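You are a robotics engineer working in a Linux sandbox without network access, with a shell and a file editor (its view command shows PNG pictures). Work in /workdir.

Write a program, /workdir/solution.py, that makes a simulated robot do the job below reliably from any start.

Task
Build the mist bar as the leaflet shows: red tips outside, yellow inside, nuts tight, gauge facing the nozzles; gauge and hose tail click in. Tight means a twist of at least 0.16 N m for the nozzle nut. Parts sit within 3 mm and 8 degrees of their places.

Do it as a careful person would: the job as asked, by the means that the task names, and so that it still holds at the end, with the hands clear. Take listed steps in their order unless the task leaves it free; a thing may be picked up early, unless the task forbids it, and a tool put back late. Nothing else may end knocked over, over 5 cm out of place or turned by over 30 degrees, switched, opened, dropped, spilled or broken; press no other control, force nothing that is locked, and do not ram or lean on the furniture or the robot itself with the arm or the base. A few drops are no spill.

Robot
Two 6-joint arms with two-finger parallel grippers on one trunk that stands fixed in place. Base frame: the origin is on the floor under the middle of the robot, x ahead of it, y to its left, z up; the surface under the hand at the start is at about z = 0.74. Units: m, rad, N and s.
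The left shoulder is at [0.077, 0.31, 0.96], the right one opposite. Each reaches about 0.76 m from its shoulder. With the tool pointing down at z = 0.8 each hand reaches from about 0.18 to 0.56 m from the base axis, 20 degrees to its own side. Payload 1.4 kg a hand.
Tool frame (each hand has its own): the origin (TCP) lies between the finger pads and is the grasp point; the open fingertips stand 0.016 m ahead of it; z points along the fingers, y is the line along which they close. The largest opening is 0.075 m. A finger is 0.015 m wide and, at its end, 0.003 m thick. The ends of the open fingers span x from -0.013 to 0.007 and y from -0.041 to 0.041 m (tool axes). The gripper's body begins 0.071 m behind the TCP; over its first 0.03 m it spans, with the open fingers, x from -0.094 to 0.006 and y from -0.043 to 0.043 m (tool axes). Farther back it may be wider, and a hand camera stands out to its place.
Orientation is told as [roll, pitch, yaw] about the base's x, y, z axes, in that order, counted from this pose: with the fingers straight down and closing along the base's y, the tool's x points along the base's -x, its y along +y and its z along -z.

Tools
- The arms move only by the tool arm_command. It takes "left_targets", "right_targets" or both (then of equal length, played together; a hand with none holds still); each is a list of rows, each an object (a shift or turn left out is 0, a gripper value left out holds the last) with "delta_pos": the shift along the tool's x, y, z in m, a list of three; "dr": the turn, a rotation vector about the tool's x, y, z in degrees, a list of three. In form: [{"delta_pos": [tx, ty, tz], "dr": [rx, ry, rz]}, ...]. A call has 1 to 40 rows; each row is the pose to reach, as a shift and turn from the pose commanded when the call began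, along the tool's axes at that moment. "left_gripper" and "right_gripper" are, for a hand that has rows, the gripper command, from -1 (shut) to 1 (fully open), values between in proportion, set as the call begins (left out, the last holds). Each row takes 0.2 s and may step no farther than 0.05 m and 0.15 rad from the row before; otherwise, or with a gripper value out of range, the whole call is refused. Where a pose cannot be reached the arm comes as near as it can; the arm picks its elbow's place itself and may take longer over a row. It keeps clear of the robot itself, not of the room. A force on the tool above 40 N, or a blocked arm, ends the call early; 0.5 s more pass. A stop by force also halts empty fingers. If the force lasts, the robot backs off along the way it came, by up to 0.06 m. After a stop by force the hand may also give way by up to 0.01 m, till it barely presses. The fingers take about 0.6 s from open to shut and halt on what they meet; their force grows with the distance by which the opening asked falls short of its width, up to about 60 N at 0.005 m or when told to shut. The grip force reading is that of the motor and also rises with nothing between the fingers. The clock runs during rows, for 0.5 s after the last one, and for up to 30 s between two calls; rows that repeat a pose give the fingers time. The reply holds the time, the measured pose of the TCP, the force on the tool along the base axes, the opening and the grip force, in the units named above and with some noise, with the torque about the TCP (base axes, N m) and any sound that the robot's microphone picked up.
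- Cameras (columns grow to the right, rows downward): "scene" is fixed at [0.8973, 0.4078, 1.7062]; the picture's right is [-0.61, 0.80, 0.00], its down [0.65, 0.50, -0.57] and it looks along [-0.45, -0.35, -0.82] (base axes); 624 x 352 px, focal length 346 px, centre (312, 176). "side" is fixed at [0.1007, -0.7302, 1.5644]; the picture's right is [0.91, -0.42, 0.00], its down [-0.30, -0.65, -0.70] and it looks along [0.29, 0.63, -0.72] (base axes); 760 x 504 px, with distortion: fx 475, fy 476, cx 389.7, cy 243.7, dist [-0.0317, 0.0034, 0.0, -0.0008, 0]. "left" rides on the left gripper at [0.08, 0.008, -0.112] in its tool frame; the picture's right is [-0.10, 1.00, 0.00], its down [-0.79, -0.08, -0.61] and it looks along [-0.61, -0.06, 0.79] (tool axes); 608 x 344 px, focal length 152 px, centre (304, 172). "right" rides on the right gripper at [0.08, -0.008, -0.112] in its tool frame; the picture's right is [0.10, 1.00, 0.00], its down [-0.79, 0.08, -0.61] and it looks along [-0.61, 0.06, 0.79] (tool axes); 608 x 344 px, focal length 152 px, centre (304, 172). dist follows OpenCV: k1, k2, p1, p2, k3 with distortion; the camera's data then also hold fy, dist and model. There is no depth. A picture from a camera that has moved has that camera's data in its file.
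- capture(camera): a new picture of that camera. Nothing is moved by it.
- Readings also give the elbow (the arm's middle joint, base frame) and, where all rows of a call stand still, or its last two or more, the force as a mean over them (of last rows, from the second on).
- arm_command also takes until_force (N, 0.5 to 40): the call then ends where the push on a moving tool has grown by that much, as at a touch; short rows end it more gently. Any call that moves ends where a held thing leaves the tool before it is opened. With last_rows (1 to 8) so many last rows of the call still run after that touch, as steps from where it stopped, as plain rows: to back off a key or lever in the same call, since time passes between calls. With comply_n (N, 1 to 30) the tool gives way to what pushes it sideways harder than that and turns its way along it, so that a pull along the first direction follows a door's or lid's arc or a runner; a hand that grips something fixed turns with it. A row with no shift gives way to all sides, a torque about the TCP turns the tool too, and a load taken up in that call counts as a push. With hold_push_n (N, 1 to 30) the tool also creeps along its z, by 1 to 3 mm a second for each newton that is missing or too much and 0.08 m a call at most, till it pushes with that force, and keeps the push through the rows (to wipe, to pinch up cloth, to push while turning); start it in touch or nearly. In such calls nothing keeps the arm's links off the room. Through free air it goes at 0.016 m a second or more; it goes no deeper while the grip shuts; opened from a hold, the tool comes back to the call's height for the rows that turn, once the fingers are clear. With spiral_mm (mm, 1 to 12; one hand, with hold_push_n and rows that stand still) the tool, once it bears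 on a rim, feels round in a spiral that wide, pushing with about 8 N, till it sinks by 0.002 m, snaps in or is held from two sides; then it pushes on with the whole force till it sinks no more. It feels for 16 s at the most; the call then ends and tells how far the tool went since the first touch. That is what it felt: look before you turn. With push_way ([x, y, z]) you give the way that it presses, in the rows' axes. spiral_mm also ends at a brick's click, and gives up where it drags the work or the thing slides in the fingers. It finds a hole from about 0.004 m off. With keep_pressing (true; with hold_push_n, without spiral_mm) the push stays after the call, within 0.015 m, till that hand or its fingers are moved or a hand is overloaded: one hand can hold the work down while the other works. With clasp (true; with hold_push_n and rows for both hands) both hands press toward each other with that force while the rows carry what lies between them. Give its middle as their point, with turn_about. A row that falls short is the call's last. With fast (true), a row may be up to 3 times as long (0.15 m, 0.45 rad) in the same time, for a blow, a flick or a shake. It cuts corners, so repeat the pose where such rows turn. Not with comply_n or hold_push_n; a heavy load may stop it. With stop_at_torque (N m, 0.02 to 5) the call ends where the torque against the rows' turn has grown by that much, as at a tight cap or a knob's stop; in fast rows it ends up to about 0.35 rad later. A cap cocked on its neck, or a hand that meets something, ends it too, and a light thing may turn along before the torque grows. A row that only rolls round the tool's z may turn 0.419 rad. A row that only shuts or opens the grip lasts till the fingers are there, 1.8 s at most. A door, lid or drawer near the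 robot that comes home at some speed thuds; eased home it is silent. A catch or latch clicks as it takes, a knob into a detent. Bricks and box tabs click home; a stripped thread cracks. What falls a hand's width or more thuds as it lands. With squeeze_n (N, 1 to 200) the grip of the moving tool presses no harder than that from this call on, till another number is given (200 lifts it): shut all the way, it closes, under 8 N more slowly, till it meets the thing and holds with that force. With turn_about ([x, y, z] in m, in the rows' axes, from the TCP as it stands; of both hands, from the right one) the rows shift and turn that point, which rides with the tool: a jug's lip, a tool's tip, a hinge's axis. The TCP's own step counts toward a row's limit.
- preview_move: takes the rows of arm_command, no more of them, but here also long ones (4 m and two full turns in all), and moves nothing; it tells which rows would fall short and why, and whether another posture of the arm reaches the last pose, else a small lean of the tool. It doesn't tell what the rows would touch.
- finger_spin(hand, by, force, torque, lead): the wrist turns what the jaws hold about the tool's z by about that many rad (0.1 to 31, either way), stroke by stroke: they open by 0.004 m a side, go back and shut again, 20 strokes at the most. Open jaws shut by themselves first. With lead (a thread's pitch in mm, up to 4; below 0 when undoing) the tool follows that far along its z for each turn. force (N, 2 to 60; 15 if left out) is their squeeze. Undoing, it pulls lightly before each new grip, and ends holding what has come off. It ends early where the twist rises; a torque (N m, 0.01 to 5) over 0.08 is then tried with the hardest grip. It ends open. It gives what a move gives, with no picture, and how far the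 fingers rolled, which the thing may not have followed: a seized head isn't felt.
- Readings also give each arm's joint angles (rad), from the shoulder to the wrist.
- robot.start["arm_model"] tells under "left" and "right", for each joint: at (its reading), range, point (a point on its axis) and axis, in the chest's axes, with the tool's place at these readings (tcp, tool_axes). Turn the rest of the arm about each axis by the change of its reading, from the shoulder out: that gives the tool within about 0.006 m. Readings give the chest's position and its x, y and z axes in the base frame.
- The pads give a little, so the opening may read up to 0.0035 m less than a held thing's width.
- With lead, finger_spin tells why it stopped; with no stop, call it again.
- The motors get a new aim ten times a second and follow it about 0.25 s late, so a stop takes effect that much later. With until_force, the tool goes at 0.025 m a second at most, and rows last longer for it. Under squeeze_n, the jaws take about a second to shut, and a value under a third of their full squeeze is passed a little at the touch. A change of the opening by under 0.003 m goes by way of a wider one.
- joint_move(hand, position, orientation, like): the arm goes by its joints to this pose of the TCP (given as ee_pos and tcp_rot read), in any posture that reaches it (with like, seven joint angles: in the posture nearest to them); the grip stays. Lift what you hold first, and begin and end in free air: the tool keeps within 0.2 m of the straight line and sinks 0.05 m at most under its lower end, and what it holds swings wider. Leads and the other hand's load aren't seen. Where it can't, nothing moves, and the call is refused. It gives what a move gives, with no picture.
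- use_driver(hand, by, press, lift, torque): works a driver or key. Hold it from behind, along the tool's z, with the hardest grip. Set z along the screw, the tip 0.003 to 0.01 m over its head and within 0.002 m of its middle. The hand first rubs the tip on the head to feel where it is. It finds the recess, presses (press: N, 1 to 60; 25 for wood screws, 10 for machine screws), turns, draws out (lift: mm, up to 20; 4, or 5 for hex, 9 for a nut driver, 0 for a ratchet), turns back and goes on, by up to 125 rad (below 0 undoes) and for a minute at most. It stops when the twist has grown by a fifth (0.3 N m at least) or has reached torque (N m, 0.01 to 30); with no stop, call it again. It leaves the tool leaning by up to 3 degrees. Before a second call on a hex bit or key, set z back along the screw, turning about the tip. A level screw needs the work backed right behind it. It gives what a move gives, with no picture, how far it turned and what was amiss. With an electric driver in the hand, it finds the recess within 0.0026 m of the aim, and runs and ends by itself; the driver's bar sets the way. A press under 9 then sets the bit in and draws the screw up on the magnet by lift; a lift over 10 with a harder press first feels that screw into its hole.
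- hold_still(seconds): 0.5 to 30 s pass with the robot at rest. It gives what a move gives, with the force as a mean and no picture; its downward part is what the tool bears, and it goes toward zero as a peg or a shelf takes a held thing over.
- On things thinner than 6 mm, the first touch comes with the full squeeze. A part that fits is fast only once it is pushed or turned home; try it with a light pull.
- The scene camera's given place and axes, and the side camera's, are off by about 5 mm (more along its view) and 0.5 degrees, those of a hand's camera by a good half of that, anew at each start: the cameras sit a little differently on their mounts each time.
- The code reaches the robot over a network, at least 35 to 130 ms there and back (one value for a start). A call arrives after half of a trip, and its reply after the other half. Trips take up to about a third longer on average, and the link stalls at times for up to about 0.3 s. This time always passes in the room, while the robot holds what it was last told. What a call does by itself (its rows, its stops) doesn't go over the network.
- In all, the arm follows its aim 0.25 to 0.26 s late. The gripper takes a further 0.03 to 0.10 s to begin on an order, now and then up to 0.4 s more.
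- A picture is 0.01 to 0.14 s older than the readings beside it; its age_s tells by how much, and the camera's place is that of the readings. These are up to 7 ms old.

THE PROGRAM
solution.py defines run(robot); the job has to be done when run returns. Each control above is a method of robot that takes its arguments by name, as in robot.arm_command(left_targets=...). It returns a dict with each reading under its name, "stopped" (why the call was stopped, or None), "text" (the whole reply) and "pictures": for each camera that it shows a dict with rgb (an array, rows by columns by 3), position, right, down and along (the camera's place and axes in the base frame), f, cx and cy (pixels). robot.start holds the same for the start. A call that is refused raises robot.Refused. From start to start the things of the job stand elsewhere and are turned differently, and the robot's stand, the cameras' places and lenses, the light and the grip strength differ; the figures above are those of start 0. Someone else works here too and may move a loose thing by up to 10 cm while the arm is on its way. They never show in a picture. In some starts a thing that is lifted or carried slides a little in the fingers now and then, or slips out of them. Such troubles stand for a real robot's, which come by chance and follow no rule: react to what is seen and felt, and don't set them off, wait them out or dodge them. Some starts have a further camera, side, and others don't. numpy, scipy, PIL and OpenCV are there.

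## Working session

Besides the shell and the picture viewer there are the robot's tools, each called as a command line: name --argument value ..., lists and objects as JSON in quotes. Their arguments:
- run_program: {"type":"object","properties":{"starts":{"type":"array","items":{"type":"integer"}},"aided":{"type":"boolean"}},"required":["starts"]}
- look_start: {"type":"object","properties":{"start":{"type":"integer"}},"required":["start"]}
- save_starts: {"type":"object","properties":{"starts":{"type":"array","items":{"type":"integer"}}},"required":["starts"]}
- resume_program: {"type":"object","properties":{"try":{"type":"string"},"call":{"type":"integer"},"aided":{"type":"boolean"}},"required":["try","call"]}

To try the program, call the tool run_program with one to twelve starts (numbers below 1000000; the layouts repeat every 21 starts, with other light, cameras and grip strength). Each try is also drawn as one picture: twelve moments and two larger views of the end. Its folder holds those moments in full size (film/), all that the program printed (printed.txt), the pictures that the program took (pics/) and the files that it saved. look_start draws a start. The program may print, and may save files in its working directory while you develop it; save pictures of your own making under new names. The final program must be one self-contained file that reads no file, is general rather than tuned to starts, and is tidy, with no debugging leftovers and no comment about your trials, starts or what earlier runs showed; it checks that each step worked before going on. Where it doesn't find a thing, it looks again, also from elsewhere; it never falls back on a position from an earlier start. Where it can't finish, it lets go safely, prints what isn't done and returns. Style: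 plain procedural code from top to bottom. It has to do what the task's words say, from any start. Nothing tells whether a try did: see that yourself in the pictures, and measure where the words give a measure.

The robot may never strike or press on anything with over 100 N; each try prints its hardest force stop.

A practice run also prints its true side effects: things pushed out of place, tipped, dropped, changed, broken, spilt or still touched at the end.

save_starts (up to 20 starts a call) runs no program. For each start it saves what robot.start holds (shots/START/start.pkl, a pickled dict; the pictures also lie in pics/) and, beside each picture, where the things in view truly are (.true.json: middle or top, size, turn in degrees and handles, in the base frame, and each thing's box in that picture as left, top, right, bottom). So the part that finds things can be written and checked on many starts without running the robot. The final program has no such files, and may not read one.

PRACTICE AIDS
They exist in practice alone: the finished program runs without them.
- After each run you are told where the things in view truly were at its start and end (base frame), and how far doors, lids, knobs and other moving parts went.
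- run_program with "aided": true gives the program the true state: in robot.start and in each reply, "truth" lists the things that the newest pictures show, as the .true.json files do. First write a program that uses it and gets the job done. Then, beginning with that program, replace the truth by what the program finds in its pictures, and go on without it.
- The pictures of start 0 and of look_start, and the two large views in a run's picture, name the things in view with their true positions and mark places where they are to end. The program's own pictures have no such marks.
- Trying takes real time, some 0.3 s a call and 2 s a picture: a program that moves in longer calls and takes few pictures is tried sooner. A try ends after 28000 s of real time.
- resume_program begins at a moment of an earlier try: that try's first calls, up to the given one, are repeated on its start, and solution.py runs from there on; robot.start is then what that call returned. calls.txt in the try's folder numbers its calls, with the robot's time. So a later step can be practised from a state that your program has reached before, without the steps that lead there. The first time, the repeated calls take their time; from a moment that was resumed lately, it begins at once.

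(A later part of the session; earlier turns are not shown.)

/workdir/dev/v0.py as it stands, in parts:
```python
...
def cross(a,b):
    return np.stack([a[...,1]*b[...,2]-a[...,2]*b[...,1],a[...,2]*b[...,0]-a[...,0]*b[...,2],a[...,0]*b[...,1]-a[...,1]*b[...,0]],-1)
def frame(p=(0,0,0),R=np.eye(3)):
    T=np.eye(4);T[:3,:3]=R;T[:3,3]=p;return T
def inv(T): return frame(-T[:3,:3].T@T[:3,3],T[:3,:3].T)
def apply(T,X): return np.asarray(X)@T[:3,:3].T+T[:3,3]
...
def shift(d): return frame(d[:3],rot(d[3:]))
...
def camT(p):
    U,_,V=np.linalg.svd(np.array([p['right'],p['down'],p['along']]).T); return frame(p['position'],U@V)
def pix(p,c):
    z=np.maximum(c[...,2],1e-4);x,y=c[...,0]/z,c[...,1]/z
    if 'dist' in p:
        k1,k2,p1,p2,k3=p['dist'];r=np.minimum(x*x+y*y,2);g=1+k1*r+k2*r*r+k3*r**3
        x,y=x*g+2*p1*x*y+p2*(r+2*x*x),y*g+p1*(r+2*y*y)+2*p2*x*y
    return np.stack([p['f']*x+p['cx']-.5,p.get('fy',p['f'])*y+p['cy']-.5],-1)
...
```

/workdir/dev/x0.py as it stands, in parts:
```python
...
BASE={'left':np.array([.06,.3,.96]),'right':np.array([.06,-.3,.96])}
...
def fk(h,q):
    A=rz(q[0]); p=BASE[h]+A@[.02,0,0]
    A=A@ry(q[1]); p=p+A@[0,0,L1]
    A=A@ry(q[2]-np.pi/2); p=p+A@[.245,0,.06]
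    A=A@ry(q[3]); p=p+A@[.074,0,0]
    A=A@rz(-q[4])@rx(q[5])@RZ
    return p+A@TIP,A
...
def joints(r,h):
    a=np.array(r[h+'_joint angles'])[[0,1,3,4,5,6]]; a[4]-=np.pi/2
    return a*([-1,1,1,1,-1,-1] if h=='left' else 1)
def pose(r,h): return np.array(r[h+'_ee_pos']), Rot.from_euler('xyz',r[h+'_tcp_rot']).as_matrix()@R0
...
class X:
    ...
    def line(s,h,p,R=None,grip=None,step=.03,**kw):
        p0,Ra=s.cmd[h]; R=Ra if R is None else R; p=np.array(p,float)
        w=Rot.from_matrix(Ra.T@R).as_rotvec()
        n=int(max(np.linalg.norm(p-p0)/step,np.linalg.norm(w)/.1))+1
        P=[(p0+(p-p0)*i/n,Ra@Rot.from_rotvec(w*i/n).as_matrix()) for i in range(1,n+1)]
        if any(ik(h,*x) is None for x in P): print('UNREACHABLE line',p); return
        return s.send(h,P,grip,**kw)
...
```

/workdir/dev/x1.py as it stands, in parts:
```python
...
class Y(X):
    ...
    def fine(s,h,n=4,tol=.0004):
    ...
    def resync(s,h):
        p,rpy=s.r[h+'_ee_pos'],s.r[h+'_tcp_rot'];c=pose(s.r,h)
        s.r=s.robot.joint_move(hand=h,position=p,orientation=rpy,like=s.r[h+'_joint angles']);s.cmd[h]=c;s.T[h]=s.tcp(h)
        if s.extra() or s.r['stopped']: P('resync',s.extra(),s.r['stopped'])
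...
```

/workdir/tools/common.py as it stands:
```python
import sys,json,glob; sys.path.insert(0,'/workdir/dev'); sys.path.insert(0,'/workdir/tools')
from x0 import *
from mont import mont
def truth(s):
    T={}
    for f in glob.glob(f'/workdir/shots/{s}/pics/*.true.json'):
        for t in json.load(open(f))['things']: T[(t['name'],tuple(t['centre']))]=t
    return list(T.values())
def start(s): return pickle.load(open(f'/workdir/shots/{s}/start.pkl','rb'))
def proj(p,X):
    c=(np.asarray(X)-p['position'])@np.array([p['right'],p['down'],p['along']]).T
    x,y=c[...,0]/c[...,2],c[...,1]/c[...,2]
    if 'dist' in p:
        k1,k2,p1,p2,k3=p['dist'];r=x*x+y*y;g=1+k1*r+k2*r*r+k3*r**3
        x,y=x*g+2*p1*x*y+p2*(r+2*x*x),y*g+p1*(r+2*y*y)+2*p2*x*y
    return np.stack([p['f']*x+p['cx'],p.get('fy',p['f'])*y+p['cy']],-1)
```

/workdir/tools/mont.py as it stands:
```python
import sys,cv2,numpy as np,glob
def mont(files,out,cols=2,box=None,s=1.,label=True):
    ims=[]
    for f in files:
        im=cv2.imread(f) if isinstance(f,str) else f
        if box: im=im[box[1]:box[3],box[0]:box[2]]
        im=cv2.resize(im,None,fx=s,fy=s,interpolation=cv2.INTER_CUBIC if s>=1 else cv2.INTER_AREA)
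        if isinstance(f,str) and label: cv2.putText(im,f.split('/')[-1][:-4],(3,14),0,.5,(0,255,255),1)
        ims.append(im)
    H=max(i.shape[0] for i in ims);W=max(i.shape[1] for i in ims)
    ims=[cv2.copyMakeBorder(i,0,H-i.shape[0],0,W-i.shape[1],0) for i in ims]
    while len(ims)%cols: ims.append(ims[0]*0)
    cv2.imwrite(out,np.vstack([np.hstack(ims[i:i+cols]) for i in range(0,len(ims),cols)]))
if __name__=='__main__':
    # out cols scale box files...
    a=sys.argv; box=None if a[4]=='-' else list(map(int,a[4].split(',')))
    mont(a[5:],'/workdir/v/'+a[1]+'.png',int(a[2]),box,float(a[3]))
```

View /workdir/v/a.png

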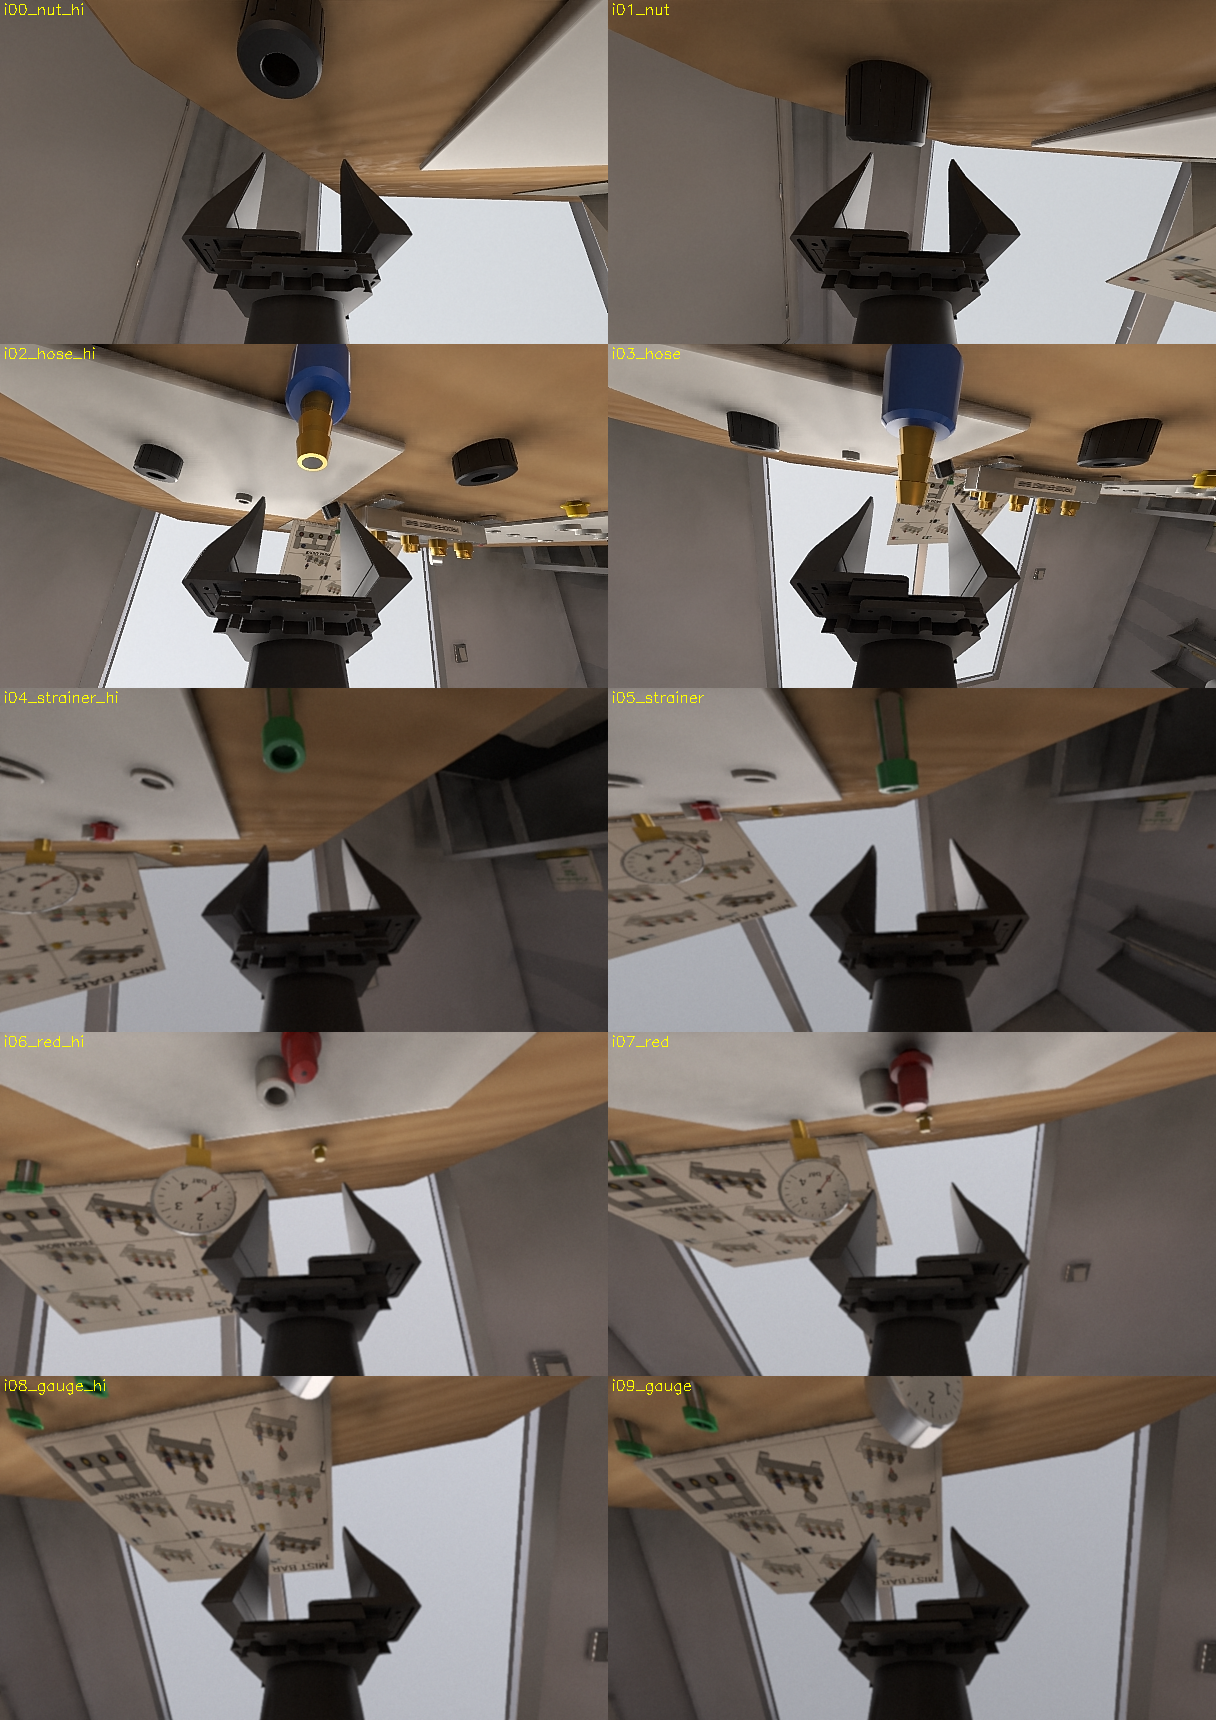

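```bash
cd /workdir; ls runs/010_start0 runs/010_start1 runs/007_start3 runs/006_start3| tr '\n' ' '; python tools/mont.py a 4 1.6 210,60,400,220 runs/010_start*/i*_up.png runs/010_start*/i*_over.png runs/010_start*/i*_pre.png  runs/010_start1/i*_done.png
```

```text
runs/006_start3: calls.txt film film.png i00_pre.png i01_held.png i02_up.png i03_over.png i04_over.png i05_over.png i06_over.png i07_over.png i08_over.png i09_over.png i10_over.png i11_over.png i12_over.png i13_over.png i14_over.png i15_over.png i16_over.png i17_in.png i18_done.png i19_pre.png i20_held.png i21_up.png i22_over.png i23_over.png i24_over.png i25_over.png i26_over.png i27_over.png i28_over.png i29_over.png i30_over.png i31_over.png i32_in.png i33_done.png log.pkl out.txt pics printed.txt solution.py  runs/007_start3: calls.txt film film.png i00_pre.png i01_held.png i02_up.png i03_over.png i04_over.png i05_over.png i06_over.png i07_over.png i08_over.png i09_in.png i10_done.png i11_pre.png i12_held.png i13_up.png i14_over.png i15_over.png i16_over.png i17_over.png i18_over.png i19_in.png i20_done.png i21_pre.png i22_held.png i23_up.png i24_over.png i25_in.png i26_nut.png i27_done.png log.pkl out.txt pics printed.txt solution.py  runs/010_start0: calls.txt film film.png i00_pre.png i01_held.png i02_up.png i03_over.png i04_in.png log.pkl out.txt pics printed.txt solution.py  runs/010_start1: calls.txt film film.png i00_pre.png i01_held.png i02_up.png i03_over.png i04_in.png i05_done.png i06_pre.png i07_held.png i08_up.png i09_over.png i10_in.png i11_done.png i12_pre.png i13_held.png i14_up.png i15_over.png i16_in.png i17_nut.png i18_done.png log.pkl out.txt pics printed.txt solution.py 
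```

View /workdir/v/a.png

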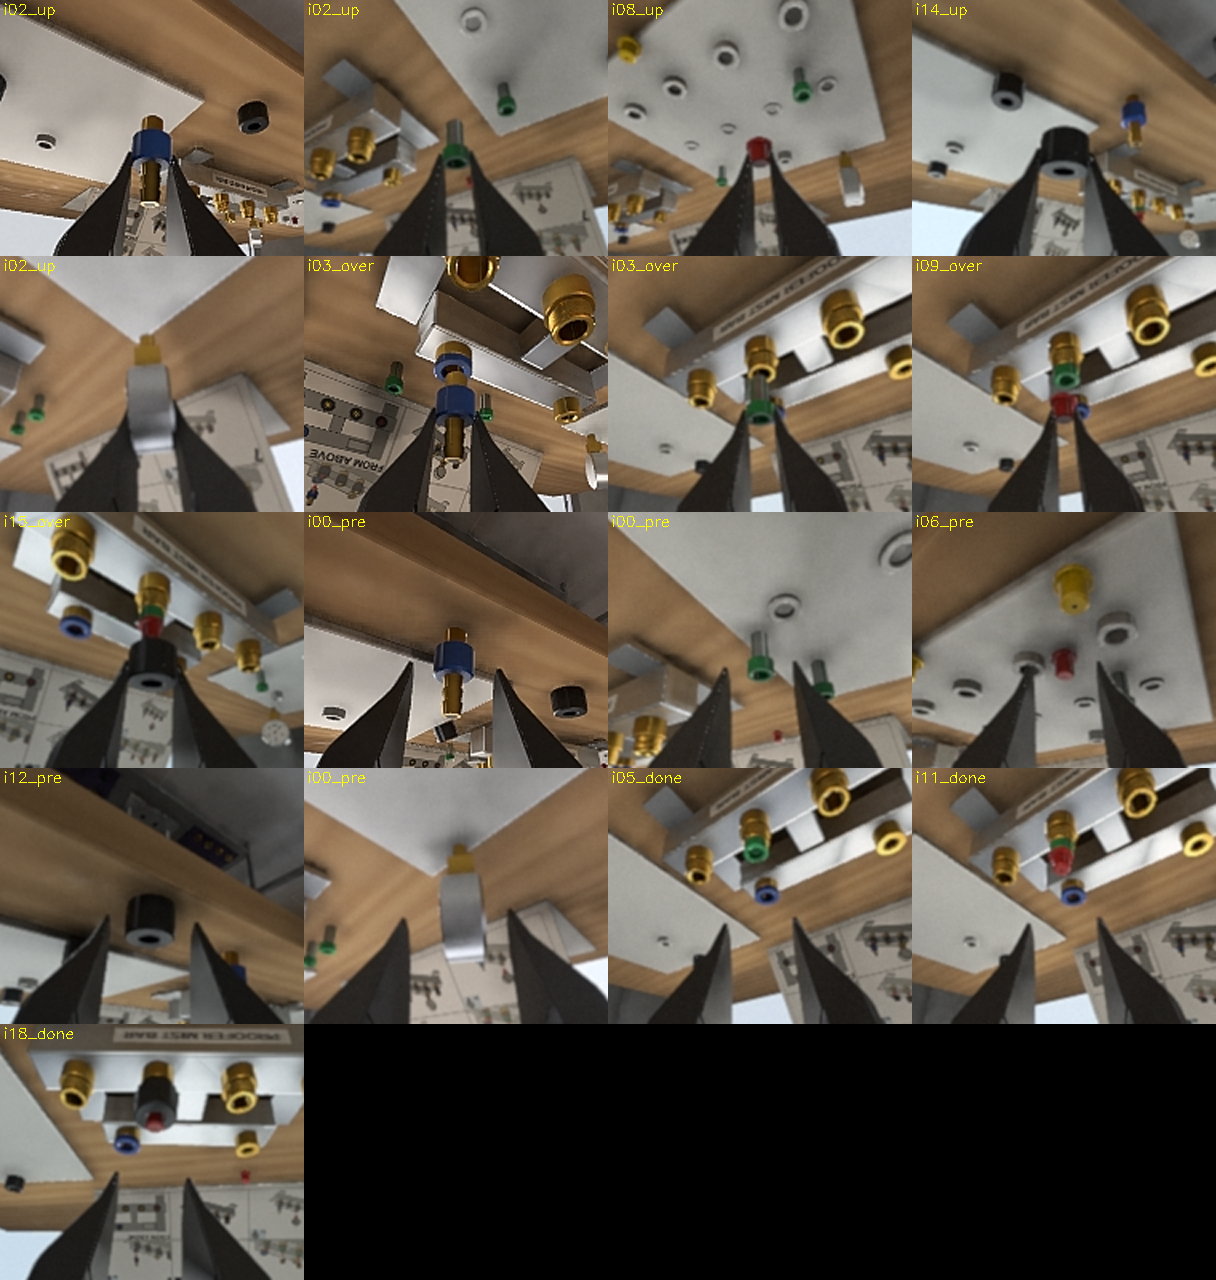

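```bash
cd /workdir; cat > tools/q1.py <<'E'
from common import *
import collections
names=collections.Counter()
for s in range(21):
    T=truth(s)
    for t in T: names[t['name']]+=1
    m=[t for t in T if 'manif' in t['name']][0]
    l=[t for t in T if 'leaflet' in t['name']]
    far=[(t['name'].split()[0 if 'tip' in t['name'] else -1],t['centre'][:2],round(float(min(np.hypot(*(np.array(t['centre'])-BASE[h])[:2]) for h in BASE)),3),t['foot_top_z'][0]) for t in T if t['size'][0]<.09 and min(np.hypot(*(np.array(t['centre'])-BASE[h])[:2]) for h in BASE)>.68]
    print(s,len(T),'side' in start(s)['pictures'],m['centre'][:2],m['yaw'],[(x['centre'],x['size'],x['yaw']) for x in l],far)
print(names)
E
python tools/q1.py; python - <<'E'
import pickle,glob
for f in glob.glob('/workdir/runs/00[45]*/log.pkl'):
    log=pickle.load(open(f,'rb')); log=log[0] if isinstance(log,tuple) else log
    S={t['name']:t for l in log for t in (l['truth'] or [])}
    print(f,[ (k,v['centre'],v['size'],v['yaw'],v['tilt']) for k,v in S.items() if v['size'][0]>.09 or v['size'][1]>.09])
E
```

```text
0 16 True [0.515, -0.003] -89.0 [] []
1 16 True [0.534, 0.052] -93.0 [] [('red', [0.727, 0.132], 0.688, 0.74)]
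2 16 True [0.521, -0.004] -87.0 [] []
3 16 True [0.518, 0.088] -90.0 [] []
4 16 True [0.593, -0.021] -95.0 [] []
5 16 True [0.582, 0.082] -94.0 [] []
6 16 True [0.518, -0.011] -88.0 [] []
7 16 True [0.505, -0.068] -128.0 [] []
8 16 True [0.495, 0.048] -138.0 [] [('strainer', [0.788, 0.465], 0.746, 0.74), ('red', [0.773, 0.237], 0.716, 0.748), ('yellow', [0.748, 0.132], 0.708, 0.748), ('strainer', [0.761, 0.402], 0.708, 0.748), ('gauge', [0.795, 0.178], 0.745, 0.748)]
9 16 True [0.395, -0.21] 87.0 [] []
10 16 True [0.581, 0.036] -89.0 [] []
11 16 True [0.517, 0.195] -90.0 [] []
12 16 True [0.589, -0.008] 6.0 [] [('gauge', [0.789, 0.249], 0.731, 0.74)]
13 16 True [0.543, 0.195] 81.0 [] []
14 16 True [0.625, -0.002] 101.0 [] []
15 16 True [0.581, 0.016] -88.0 [] [('strainer', [0.696, 0.013], 0.698, 0.74)]
16 16 True [0.519, -0.106] 89.0 [] [('yellow', [0.757, 0.126], 0.718, 0.74), ('strainer', [0.744, 0.18], 0.694, 0.74)]
17 16 True [0.463, -0.219] 161.0 [] [('strainer', [0.686, 0.028], 0.683, 0.74)]
18 16 True [0.528, 0.125] 89.0 [] []
19 16 True [0.524, 0.103] -91.0 [] []
20 16 True [0.517, 0.138] 87.0 [] [('yellow', [0.796, 0.43], 0.747, 0.74)]
Counter({'nozzle strainer': 84, 'nozzle nut': 84, 'red spray tip': 42, 'yellow spray tip': 42, 'mist bar manifold': 21, 'pressure gauge': 21, 'hose tail': 21, 'white fittings board': 17, 'white parts board': 4})
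/workdir/runs/005_start1/log.pkl [('mist bar manifold', [0.534, 0.052, 0.775], [0.24, 0.134, 0.07], -93.0, 0), ('white parts board', [0.522, 0.358, 0.75], [0.256, 0.266, 0.021], -93.0, 0), ('white fittings board', [0.586, -0.239, 0.749], [0.256, 0.266, 0.018], -91.0, 0)]
/workdir/runs/005_start3/log.pkl [('mist bar manifold', [0.518, 0.088, 0.775], [0.24, 0.134, 0.07], -90.0, 0), ('white fittings board', [0.532, -0.187, 0.749], [0.256, 0.266, 0.018], -92.0, 0), ('white parts board', [0.507, 0.385, 0.75], [0.256, 0.266, 0.021], -90.0, 0)]
/workdir/runs/004_start0/log.pkl [('mist bar manifold', [0.515, -0.003, 0.775], [0.24, 0.134, 0.07], -89.0, 0), ('white fittings board', [0.507, -0.295, 0.749], [0.256, 0.266, 0.018], -90.0, 0), ('white parts board', [0.507, 0.285, 0.75], [0.256, 0.266, 0.021], -90.0, 0), ('mist bar leaflet', [0.803, 0.007, 0.873], [0.42, 0.193, 0.265], -97.0, 0)]
/workdir/runs/005_start0/log.pkl [('mist bar manifold', [0.515, -0.003, 0.775], [0.24, 0.134, 0.07], -89.0, 0), ('white fittings board', [0.507, -0.295, 0.749], [0.256, 0.266, 0.018], -90.0, 0), ('white parts board', [0.507, 0.285, 0.75], [0.256, 0.266, 0.021], -90.0, 0), ('mist bar leaflet', [0.803, 0.007, 0.873], [0.42, 0.193, 0.265], -97.0, 0)]
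```

```bash
cd /workdir; cat > tools/q2.py <<'E'
from common import *
ims=[]
for s in (8,9,12,14,15,16,17,20):
    p=start(s)['pictures']['side']
    uv=proj(p,np.array([t['centre'] for t in truth(s)]+[[.85,0,1.]]))
    x0,y0=np.maximum(uv.min(0)-25,0).astype(int);x1,y1=(uv.max(0)+25).astype(int)
    im=p['rgb'][y0:y1,x0:x1,::-1];k=min(380/im.shape[1],330/im.shape[0]);im=cv2.resize(im,None,fx=k,fy=k);cv2.putText(im,str(s),(3,18),0,.6,(0,255,255),2);ims.append(im)
mont(ims,'v/a.png',4)
E
python tools/q2.py
```

```text
(no output)
```

View /workdir/v/a.png

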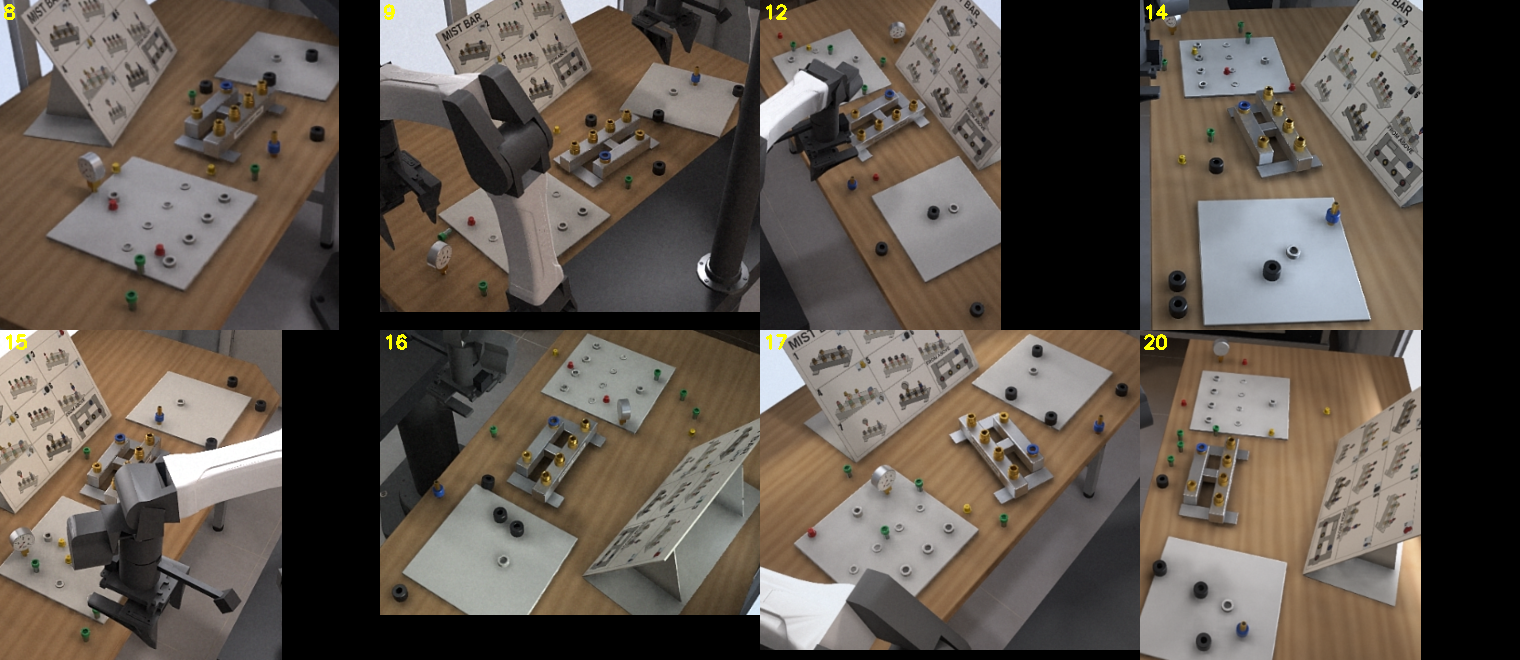

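```bash
cd /workdir; cat > tools/q3.py <<'E'
from common import *
from v0 import *
log=pickle.load(open('runs/004_start0/log.pkl','rb')); log=log[0] if isinstance(log,tuple) else log
C=list(pickle.load(open('dev/cal.pkl','rb')).values())[0]
def tool(h,r):
    q=joints(r,h);return frame(C[h][12:15])@frame(*fk(h,q+C[h][:6]))
ims=[]
for l in log[18:24]:
    h=l['cam'];o='left' if h=='right' else 'right';p=l['pic']
    cam=tool(h,l['read'])@inv(frame(*pose(l['read'],h)))@camT(p)@shift(C[h][6:12])
    im=cv2.resize(cv2.convertScaleAbs(p['rgb'][...,::-1],alpha=1.8),None,fx=2,fy=2,interpolation=cv2.INTER_CUBIC)
    for a in (h,o):
        T=inv(cam)@tool(a,l['read']);g=l['read'][a+'_finger_gap']/2
        for s in(-1,1):
            ring=lambda z,x0,x1,t:np.array([(x0,s*g,z),(x1,s*g,z),(x1,s*(g+t),z),(x0,s*(g+t),z)])
            A=ring(.016,-.004,.007,.003);B=ring(-.071,-.094,.006,.03)
            ua,ub=[((pix(p,apply(T,X))+.5)*2).astype(int) for X in(A,B)]
            for i in range(4):
                cv2.line(im,tuple(ua[i]),tuple(ub[i]),(0,255,0),1);cv2.line(im,tuple(ub[i]),tuple(ub[i-1]),(0,0,255),1)
    ims.append(im[0:560,330:890])
mont(ims,'v/a.png',3)
E
python tools/q3.py
```

```text
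(no output)
```

View /workdir/v/a.png

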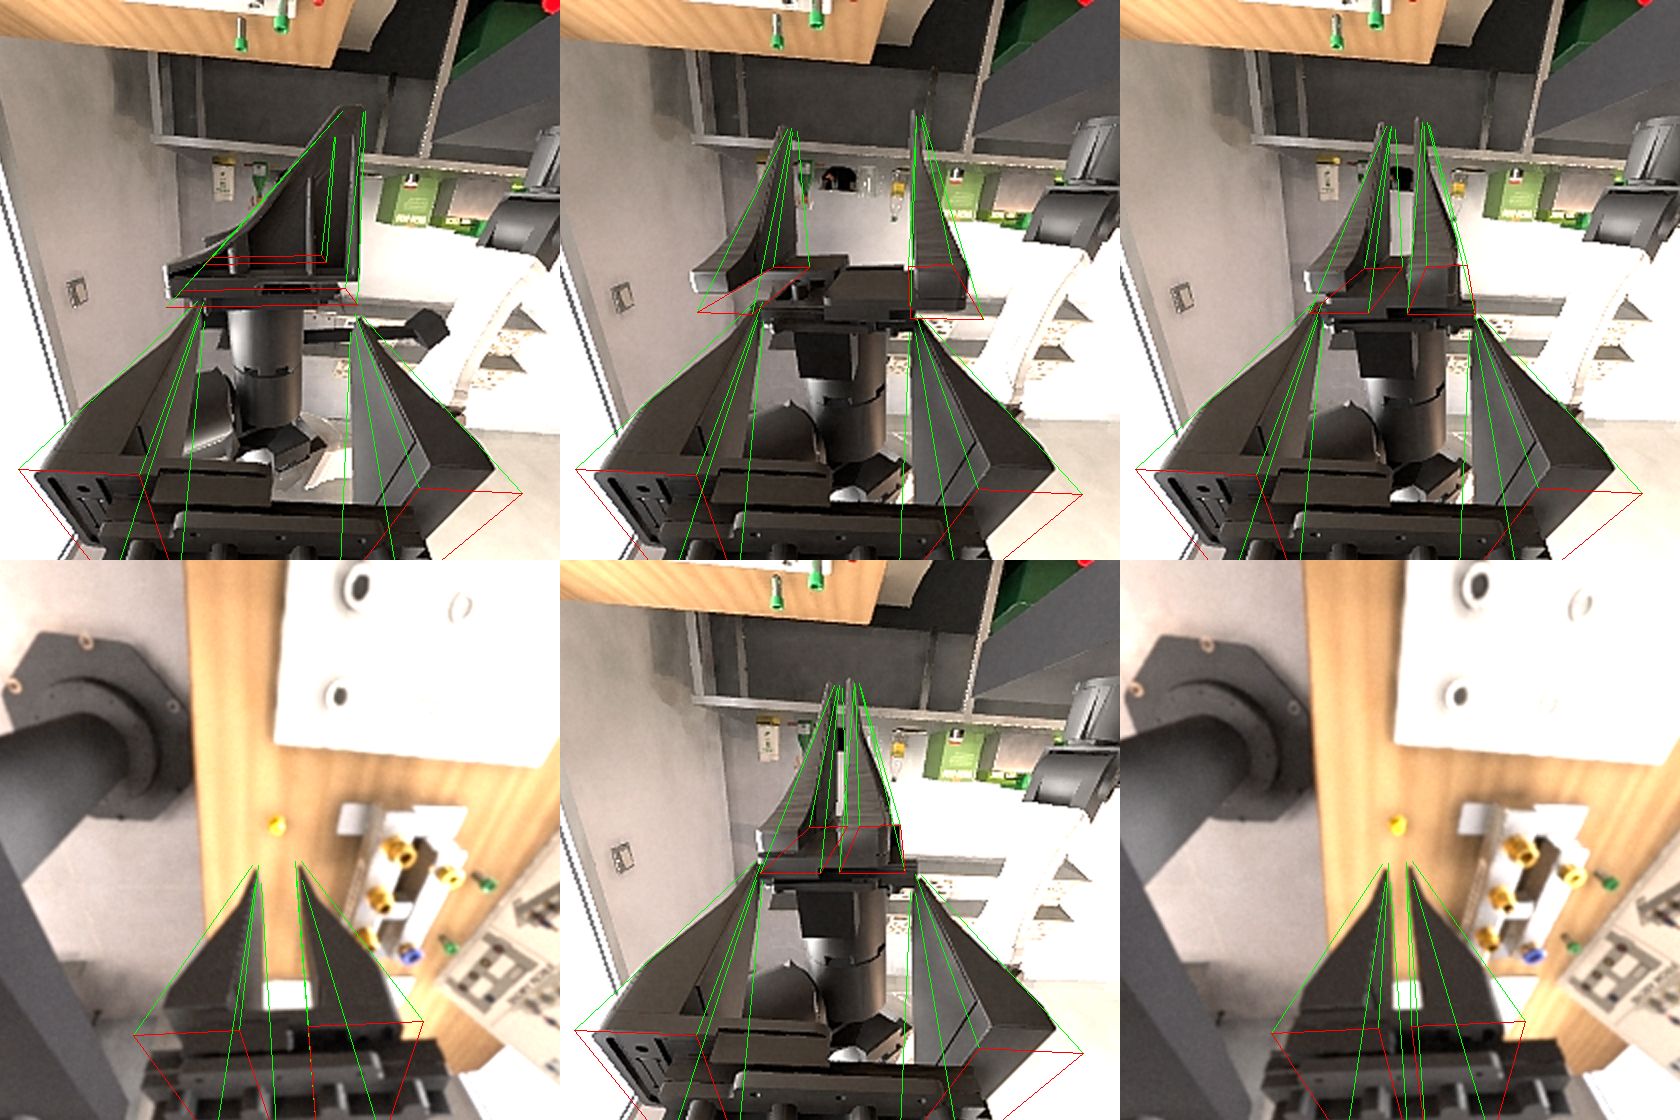

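```bash
mkdir -p /workdir/src; cd /workdir/src; cat > a_base.py <<'E'
"""Builds the mist bar: strainers, red and yellow tips, nuts, hose tail, gauge.

The manifold serves as the calibration target for both arms and all cameras.
Every loose part is found by its colour, measured from close by, carried (by way
of a free spot on the table if it must be turned or handed over) and felt into
its port.  Poses are 4 x 4 matrices; units are m, rad and N, shapes are in mm.
"""
import itertools
from types import SimpleNamespace as Record

import cv2
import numpy as np
from scipy.spatial.transform import Rotation


# ---------------------------------------------------------------- geometry

def norm(v):
    return np.linalg.norm(v, axis=-1)


def frame(p=(0, 0, 0), R=np.eye(3)):
    p = np.asarray(p, float)
    T = np.zeros(np.broadcast_shapes(p.shape[:-1], R.shape[:-2]) + (4, 4))
    T[..., :3, :3], T[..., :3, 3], T[..., 3, 3] = R, p, 1
    return T


def up(z):
    return frame(np.multiply.outer(z, [0, 0, 1]))


def turn(axis, angle):
    i, j = {"x": (1, 2), "y": (2, 0), "z": (0, 1)}[axis]
    T = np.zeros(np.shape(angle) + (4, 4)) + np.eye(4)
    T[..., i, i] = T[..., j, j] = np.cos(angle)
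    T[..., j, i] = np.sin(angle)
    T[..., i, j] = -T[..., j, i]
    return T


def inv(T):
    R = np.swapaxes(T[..., :3, :3], -1, -2)
    return frame(-(R @ T[..., :3, 3:])[..., 0], R)


def apply(T, points):
    return np.asarray(points) @ T[:3, :3].T + T[:3, 3]


def apply_all(poses, points):
    return points @ np.swapaxes(poses[..., :3, :3], -1, -2) + poses[..., None, :3, 3]


def shift(d):
    """Pose from a translation and a rotation vector."""
    return frame(d[..., :3], Rotation.from_rotvec(d[..., 3:]).as_matrix())


def unshift(T):
    return np.concatenate([T[..., :3, 3], Rotation.from_matrix(T[..., :3, :3]).as_rotvec()], -1)


def about(point, T):
    """The turn T, carried out about a point."""
    return frame(point) @ T @ frame(-np.asarray(point))


def lean(T):
    return np.arccos(np.clip(T[2, 2], -1, 1))


def spread(*sigmas):
    return np.diag(np.hstack(sigmas) ** 2)


# ---------------------------------------------------------------- the arms

HANDS = ("left", "right")
BASE = {"left": np.array([.06, .3, .96]), "right": np.array([.06, -.3, .96])}
UPPER, FORE, CRANK = .264, np.hypot(.245, .06), np.arctan2(.06, .245)
FLANGE = turn("y", np.pi / 2) @ frame([.044, 0, .1664])
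LOW = np.array([-2.583, -1.535, CRANK + .04, -1.535, -1.535, -2.059])
HIGH = np.array([2.583, 2.059, 3.054, 1.535, 1.535, 2.059])
STIFFNESS = np.array([80, 80, 80, 10, 10, 10.])
FRICTION = np.array([6, 14, 13, 12, 8, 7]) / 1e3    # how far a joint trails its command
DOWN = np.diag([-1., 1, -1, 1])
PINCH = .011                                        # grasp point, ahead of the TCP


def forward(hand, q):
    return (frame(BASE[hand]) @ turn("z", q[..., 0]) @ frame([.02, 0, 0]) @ turn("y", q[..., 1])
            @ up(UPPER) @ turn("y", q[..., 2] - np.pi / 2) @ frame([.245, 0, .06])
            @ turn("y", q[..., 3]) @ frame([.074, 0, 0]) @ turn("z", -q[..., 4])
            @ turn("x", q[..., 5]) @ FLANGE)


def inverse(hand, T):
    """Joint angles for tool poses; beyond reach the elbow comes out under its limit."""
    wrist = T @ inv(FLANGE)
    p = wrist[..., :3, 3] - BASE[hand]
    swing = np.arctan2(p[..., 1], p[..., 0])
    M = turn("z", -swing) @ wrist
    pitch = np.arctan2(-M[..., 2, 0], M[..., 0, 0])
    r = norm(p[..., :2]) - .02 - .074 * np.cos(pitch)
    z = p[..., 2] + .074 * np.sin(pitch)
    c = (r * r + z * z - UPPER ** 2 - FORE ** 2) / (2 * UPPER * FORE)
    bend = np.arccos(np.clip(c, -1, 1))
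    shoulder = np.arctan2(r, z) - np.arctan2(FORE * np.sin(bend), UPPER + FORE * np.cos(bend))
    return np.stack([swing, shoulder, bend + CRANK, pitch - shoulder - bend - CRANK + np.pi / 2,
                     -np.arcsin(np.clip(M[..., 1, 0], -1, 1)),
                     np.arctan2(-M[..., 1, 2], M[..., 1, 1])], -1)


def jacobian(hand, q):
    """Motion of the tool, in its own axes, for each joint."""
    return unshift(inv(forward(hand, q)) @ forward(hand, q + 1e-6 * np.eye(6))).T * 1e6


def pinch(point, heading, tilt):
    """Tool pose with its grasp point at point, leaning by tilt toward heading."""
    return frame(point) @ turn("z", heading) @ turn("y", -tilt) @ DOWN @ up(-PINCH)


def bearing(hand, point):
    return np.arctan2(point[1] - BASE[hand][1], point[0] - BASE[hand][0])


def finger(side, gap):
    """Corners of a finger in the tool frame."""
    return np.array([(x, side * (gap / 2 + y), z)
                     for back, thick, z in ((-.004, .003, .016), (-.094, .03, -.071))
                     for x in (back, .007) for y in (0, thick)])


E
cat > b_shapes.py <<'E'
# ---------------------------------------------------------------- shapes

def rod(radius, z0, z1, colour=None, x=0, y=0, bores=(0, 0)):
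    return Record(T=frame(np.array([x, y, (z0 + z1) / 2]) / 1e3), round=True, colour=colour,
                  half=np.array([radius, radius, (z1 - z0) / 2]) / 1e3, bores=np.array(bores) / 1e3)


def block(x, y, half_x, half_y, z0, z1, colour=None):
    return Record(T=frame(np.array([x, y, (z0 + z1) / 2]) / 1e3), round=False, colour=colour,
                  half=np.array([half_x, half_y, (z1 - z0) / 2]) / 1e3)


def placed(T, solids):
    return [Record(**{**vars(s), "T": T @ s.T}) for s in solids]


def corners(solids):
    square = np.array(list(itertools.product((-1, 1), repeat=3)))
    ring = np.array([(np.cos(a), np.sin(a), z) for a in np.arange(12) * np.pi / 6 for z in (-1, 1)])
    return np.vstack([apply(s.T, (ring if s.round else square) * s.half) for s in solids])


def distance(solid, points):
    """Signed distance of points from a solid."""
    p = np.abs(apply(inv(solid.T), points))
    if solid.round:
        d = np.stack([np.hypot(p[..., 0], p[..., 1]), p[..., 2]], -1) - solid.half[1:]
    else:
        d = p - solid.half
    return norm(np.maximum(d, 0)) + np.minimum(d.max(-1), 0)


def entry(solid, eye, rays):
    """Where rays from eye enter a solid, in units of their length; inf if they miss it."""
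    o, d, h = apply(inv(solid.T), eye), rays @ solid.T[:3, :3] + 1e-12, solid.half - 2e-4
    a, b = (-h - o) / d, (h - o) / d
    near, far = np.minimum(a, b).max(-1), np.maximum(a, b).min(-1)
    if solid.round:
        A, B = (d[..., :2] ** 2).sum(-1), d[..., :2] @ o[:2]
        root = np.sqrt(np.maximum(B * B - A * (o[:2] @ o[:2] - h[0] ** 2), 0))
        near, far = np.maximum(near, (-B - root) / A), np.minimum(far, (root - B) / A)
    return np.where(far > np.maximum(near, 0), near, np.inf)


TABLE = .74
NOZZLES = (-87, -29, 29, 87)
MANIFOLD = ([block(0, -21, 119, 17, 12, 44), block(0, 47, 80.6, 16, 12, 44),
             block(0, 13.5, 11.7, 17.5, 16, 39),
             block(-98, 0, 16, 67, 0, 10), block(98, 0, 16, 67, 0, 10),
             rod(10.5, 44, 60, "yellow", -58, 47, (4.7, 0)),
             rod(12, 44, 55.7, None, 58, 47), rod(13, 55.7, 60, "blue", 58, 47, (6.6, 0))]
            + [rod(11.5, 44, 58.4, "yellow", x, -21) for x in NOZZLES]
            + [rod(9.5, 58.4, 70, None, x, -21, (6, 0)) for x in NOZZLES])
LEAFLET = placed(turn("x", np.radians(60)), [block(0, 150, 210, 150, 0, 3)])
BOARDS = ([block(0, 0, 128, 133, 0, 8)], [block(0, 0, 128, 133, 0, 8)])


def spray_tip(colour):
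    return Record(body=[rod(4, 0, 4, colour), rod(8.5, 4, 7, colour), rod(5.75, 7, 18, colour)],
                  colour=colour, mark=.009, hold=.0145, widths=(.0105,), lying=103, sunk=.004)


# A part's origin is its foot.  mark: height of its coloured bulk; hold: height of the grasp;
# widths: the openings at which it is held; lying: its lean when it lies; sunk: depth in its port.
KINDS = {
    "strainer": Record(body=[rod(5.5, 0, 22), rod(8.5, 22, 31, "green", bores=(4.5, 0))],
                       colour="green", mark=.0265, hold=.0265, widths=(.016,), lying=83, sunk=.022),
    "red tip": spray_tip("red"),
    "yellow tip": spray_tip("yellow"),
    "nut": Record(body=[rod(14.2, 0, 22, "black", bores=(6.5, 10))],
                  colour="black", mark=.011, hold=.014, widths=(.028,), lying=90, sunk=.0255),
    "hose tail": Record(body=[rod(6, 0, 14), rod(12, 14, 33, "blue"), rod(5, 33, 56)],
                        colour="blue", mark=.0235, hold=.026, widths=(.0225,), lying=90, sunk=.014),
    "gauge": Record(body=[rod(4.5, 0, 14, "yellow"), block(0, 0, 7, 7, 14, 29, "yellow")]
                    + placed(up(.054) @ turn("x", np.pi / 2), [rod(25, -11, 11)]),
                    colour="yellow", mark=.018, hold=.057, widths=(.0216, .05), lying=90, sunk=.014),
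}


E
cat > c_see.py <<'E'
# ---------------------------------------------------------------- pictures

OPPONENT = np.array([[.33, .33, .33], [1.5, -1.5, 0], [.75, .75, -1.5]], np.float32)


def ramp(x, zero, one):
    return np.clip((x - zero) / (one - zero), 0, 1)


def colour_maps(rgb):
    """How well each pixel agrees with each colour, from 0 to 1."""
    log = np.log(rgb + 8)
    a, b = log[..., 0] - log[..., 1], log[..., 1] - log[..., 2]
    light = rgb.max(-1)
    around = cv2.medianBlur(cv2.resize(light, None, fx=.25, fy=.25).astype(np.uint8), 21)
    shade = light / (cv2.resize(around, light.shape[::-1]) + np.float32(5))
    return {"green": ramp(a, -.12, -.38) * ramp(b, 0, .12),
            "red": ramp(a, .5, .85) * ramp(b - a, .1, -.2),
            "yellow": ramp(b, .55, .85) * ramp(a, -.15, 0) * ramp(b - a, .05, .25),
            "blue": ramp(b, -.15, -.4) * ramp(a, .05, -.1),
            "black": ramp(shade, .62, .42) * ramp(np.abs(a) + np.abs(b), .65, .4),
            "wood": ramp(a, .1, .16) * ramp(b, .12, .2) * ramp(a, .6, .5) * ramp(b, .75, .6)}


def develop(camera, picture):
    """A view: a picture free of distortion, its colour maps and its camera's data."""
    K = np.array([[picture["f"], 0, picture["cx"] - .5],
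                  [0, picture.get("fy", picture["f"]), picture["cy"] - .5], [0, 0, 1]])
    rgb = np.ascontiguousarray(picture["rgb"])
    if picture.get("dist") is not None:
        rgb = cv2.undistort(rgb, K, np.array(picture["dist"], float))
    smooth = cv2.GaussianBlur(rgb.astype(np.float32), (0, 0), .6)
    U, _, V = np.linalg.svd(np.array([picture[k] for k in ("right", "down", "along")]).T)
    return Record(camera=camera, K=K, told=frame(picture["position"], U @ V),
                  rgb=rgb,  #D
                  tones=smooth @ OPPONENT.T, maps=colour_maps(smooth),
                  free=np.ones(rgb.shape[:2], np.float32))


def pixels(view, points):
    """Pixel positions of points that are given in the camera's frame."""
    return points @ view.K[:2].T / np.maximum(points[..., 2:], 1e-3)


def rays(view, uv):
    return np.concatenate([uv, np.ones_like(uv[..., :1])], -1) @ (
        view.pose[:3, :3] @ np.linalg.inv(view.K)).T


def sample(image, uv, method=cv2.INTER_LINEAR):
    flat = uv.reshape(len(uv), -1, 2).astype(np.float32)
    values = cv2.remap(image, flat, None, method, borderMode=cv2.BORDER_REPLICATE)
    return values.reshape(uv.shape[:-1] + image.shape[2:])


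def in_sight(view, points):
    """Which points, given in the world, fall on usable pixels."""
    seen = apply(inv(view.pose), points)
    uv = pixels(view, seen)
    inside = (uv > 2).all(-1) & (uv < np.array(view.free.shape[::-1]) - 3).all(-1)
    return inside & (seen[..., 2] > .015) & (sample(view.free, uv) > .5)


def blot(view, mask, points):
    """Clears the outline of points, given in the camera's frame, from a mask."""
    ahead, behind = points[points[:, 2] > .02], points[points[:, 2] <= .02]
    cuts = [a + (b - a) * (a[2] - .02) / (a[2] - b[2]) for a in ahead for b in behind]
    if len(ahead):
        uv = np.round(pixels(view, np.vstack([ahead] + cuts))).astype(np.int32)
        cv2.fillConvexPoly(mask, cv2.convexHull(uv), 0)


def solid_edges(solid, eye, step):
    """Points along the edges that a solid shows to the eye, their directions, and
    whether they belong to its silhouette."""
    e, h, pieces = apply(inv(solid.T), eye), solid.half, []

    def along(length, least=1):
        n = max(least, int(round(length / step)))
        return (np.arange(n) + .5) / n * 2 - 1

    if solid.round:
        facing = np.arctan2(e[1], e[0])
        limb = np.arccos(min(1, h[0] / (norm(e[:2]) + 1e-9)))
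        for a in (facing - limb, facing + limb):
            foot = h[0] * np.array([np.cos(a), np.sin(a), 0])
            pieces.append((foot + np.outer(along(2 * h[2]), [0, 0, h[2]]), [0, 0, 1], True))
        for end, bore in zip((1, -1), solid.bores):
            shown = e[2] * end > h[2]
            for r in (h[0], bore) if shown and bore else (h[0],):
                a = along(2 * np.pi * r, 10) * np.pi
                a = a if shown else a[np.abs(a) < limb]
                c, s = np.cos(a + facing), np.sin(a + facing)
                pieces.append((np.stack([r * c, r * s, end * h[2] + 0 * a], 1),
                               np.stack([-s, c, 0 * a], 1),
                               (r == h[0]) & ((np.abs(a) > limb) == shown)))
    else:
        for i, sj, sk in itertools.product(range(3), (-1, 1), (-1, 1)):
            j, k, axes = (i + 1) % 3, (i + 2) % 3, np.diag(h)
            faces = int(e[j] * sj > h[j]) + int(e[k] * sk > h[k])
            if faces and h[i] > step:
                pieces.append((np.outer(along(1.4 * h[i]), axes[i]) + sj * axes[j] + sk * axes[k],
                               axes[i] / h[i], faces == 1))
    return (apply(solid.T, np.vstack([p for p, _, _ in pieces])),
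            np.vstack([0 * p + d for p, d, _ in pieces]) @ solid.T[:3, :3].T,
            np.hstack([np.full(len(p), True) & rim for p, _, rim in pieces]))


def outline(view, solids, others):
    """Visible edge points of solids: places, pixels, outward normals and inner colours."""
    eye, to_camera, rows = view.pose[:3, 3], inv(view.pose), []
    for solid in solids:
        middle = solid.T[:3, 3]
        step = np.clip(2 * apply(to_camera, middle)[2] / view.K[0, 0], .0015, .008)
        p, d, rim = solid_edges(solid, eye, max(step, solid.half.max() / 30))
        rows.append((p, d, p - middle, np.where(rim, solid.colour or "", "")))
    p, d, out, colour = (np.concatenate(column) for column in zip(*rows))
    keep = in_sight(view, p)
    for solid in solids + others:
        keep &= entry(solid, eye, p - eye) > 1
    uv, ahead, outer = pixels(view, apply(to_camera, np.stack([p, p + 1e-4 * d, p + .01 * out])))
    normal = (ahead - uv)[:, ::-1] * [1, -1]
    normal *= (np.sign(((outer - uv) * normal).sum(1) + 1e-15) / (norm(normal) + 1e-12))[:, None]
    return p[keep], uv[keep], normal[keep], colour[keep]


def edge_evidence(view, uv, normal, colour, reach):
    """Offsets and strengths of the picture's edges along each normal."""
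    s = np.arange(-np.ceil(reach) - 1.5, np.ceil(reach) + 1.6, .5)
    line = uv[:, None] + s[:, None] * normal[:, None]
    tones = sample(view.tones, line, cv2.INTER_CUBIC)
    slope = norm(tones[:, 3:-1] - tones[:, 1:-3])
    a, b, c = slope[:, :-2], slope[:, 1:-1], slope[:, 2:]
    peak = (b > a) & (b >= c)
    strength = peak * b * b / (b * b + 64)
    for name in set(colour) - {""}:
        inside = sample(view.maps[name], line[colour == name])
        strength[colour == name] *= np.clip(1.5 * inside[:, :-6], .15, 1)
    return s[3:-3] + peak * .25 * (a - c) / np.minimum(a - 2 * b + c, -1e-6), strength


def fit(views, body, T, doubt, widths, others=(), start=None):
    """Moves a body from the pose T, of covariance doubt, onto the edges in the views.

    widths are the matching tolerances in pixels, from coarse to fine.  score tells what
    share of the body's outline found an edge."""
    prior, stiffness = T, np.linalg.inv(doubt)
    T = T if start is None else start
    for width in widths:
        rows = []
        for view in views:
            p, uv, normal, colour = outline(view, placed(T, body), list(others))
            if len(p):
                to_camera = inv(view.pose)
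                c = apply(to_camera, p)
                g = np.c_[normal, -(normal * c[:, :2]).sum(1) / c[:, 2]] * view.K[0, 0] / c[:, 2:]
                g = g @ (to_camera @ T)[:3, :3]
                rows.append((np.c_[g, np.cross(apply(inv(T), p), g)],
                             *edge_evidence(view, uv, normal, colour, 2.5 * width)))
        if not rows:
            return Record(T=prior, doubt=doubt, score=0, count=0)
        J, offset, strength = (np.concatenate(column) for column in zip(*rows))
        d, pull = np.zeros(6), stiffness @ unshift(inv(prior) @ T)
        for _ in range(6):
            match = strength * np.exp(-.5 * ((offset - (J @ d)[:, None]) / width) ** 2)
            total = match.sum(1)
            weight = 1 / (total + .25) / max(width, 1) ** 2
            left = np.linalg.inv(J.T * (weight * total) @ J + stiffness)
            d = left @ (J.T @ (weight * (match * offset).sum(1)) - pull)
        T = T @ shift(d)
    return Record(T=T, doubt=left, score=match.max(1).mean(), count=len(J))


E
cat > ../tools/build.py <<'E'
import glob,sys,re
def source(debug=True):
    s=''.join(open(f).read() for f in sorted(glob.glob('/workdir/src/[a-y]_*.py')))
    if not debug: s=''.join(l for l in s.splitlines(True) if not l.rstrip().endswith('#D'))
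    return s.rstrip()+'\n'
if __name__=='__main__':
    mode=sys.argv[1] if len(sys.argv)>1 else 'lib'
    dbg=open('/workdir/src/z_debug.py').read()
    open('/workdir/dev/S.py','w').write(source()+dbg)
    if mode=='final': open('/workdir/solution.py','w').write(source(False))
    elif mode!='lib': open('/workdir/solution.py','w').write(source()+dbg+(open(mode).read() if mode!='debug' else ''))
E
touch z_debug.py; cd ..; python tools/build.py; python -c "
import sys; sys.path.insert(0,'dev')
from S import *
import x0
q=np.array([.3,.4,1.3,.5,.4,.7]);print(abs(forward('left',q)[:3,3]-x0.fk('left',q)[0]).max(), inverse('left',forward('left',q)), np.__version__, cv2.__version__)"
```

```text
0.0 [0.3 0.4 1.3 0.5 0.4 0.7] 2.3.5 4.12.0
```

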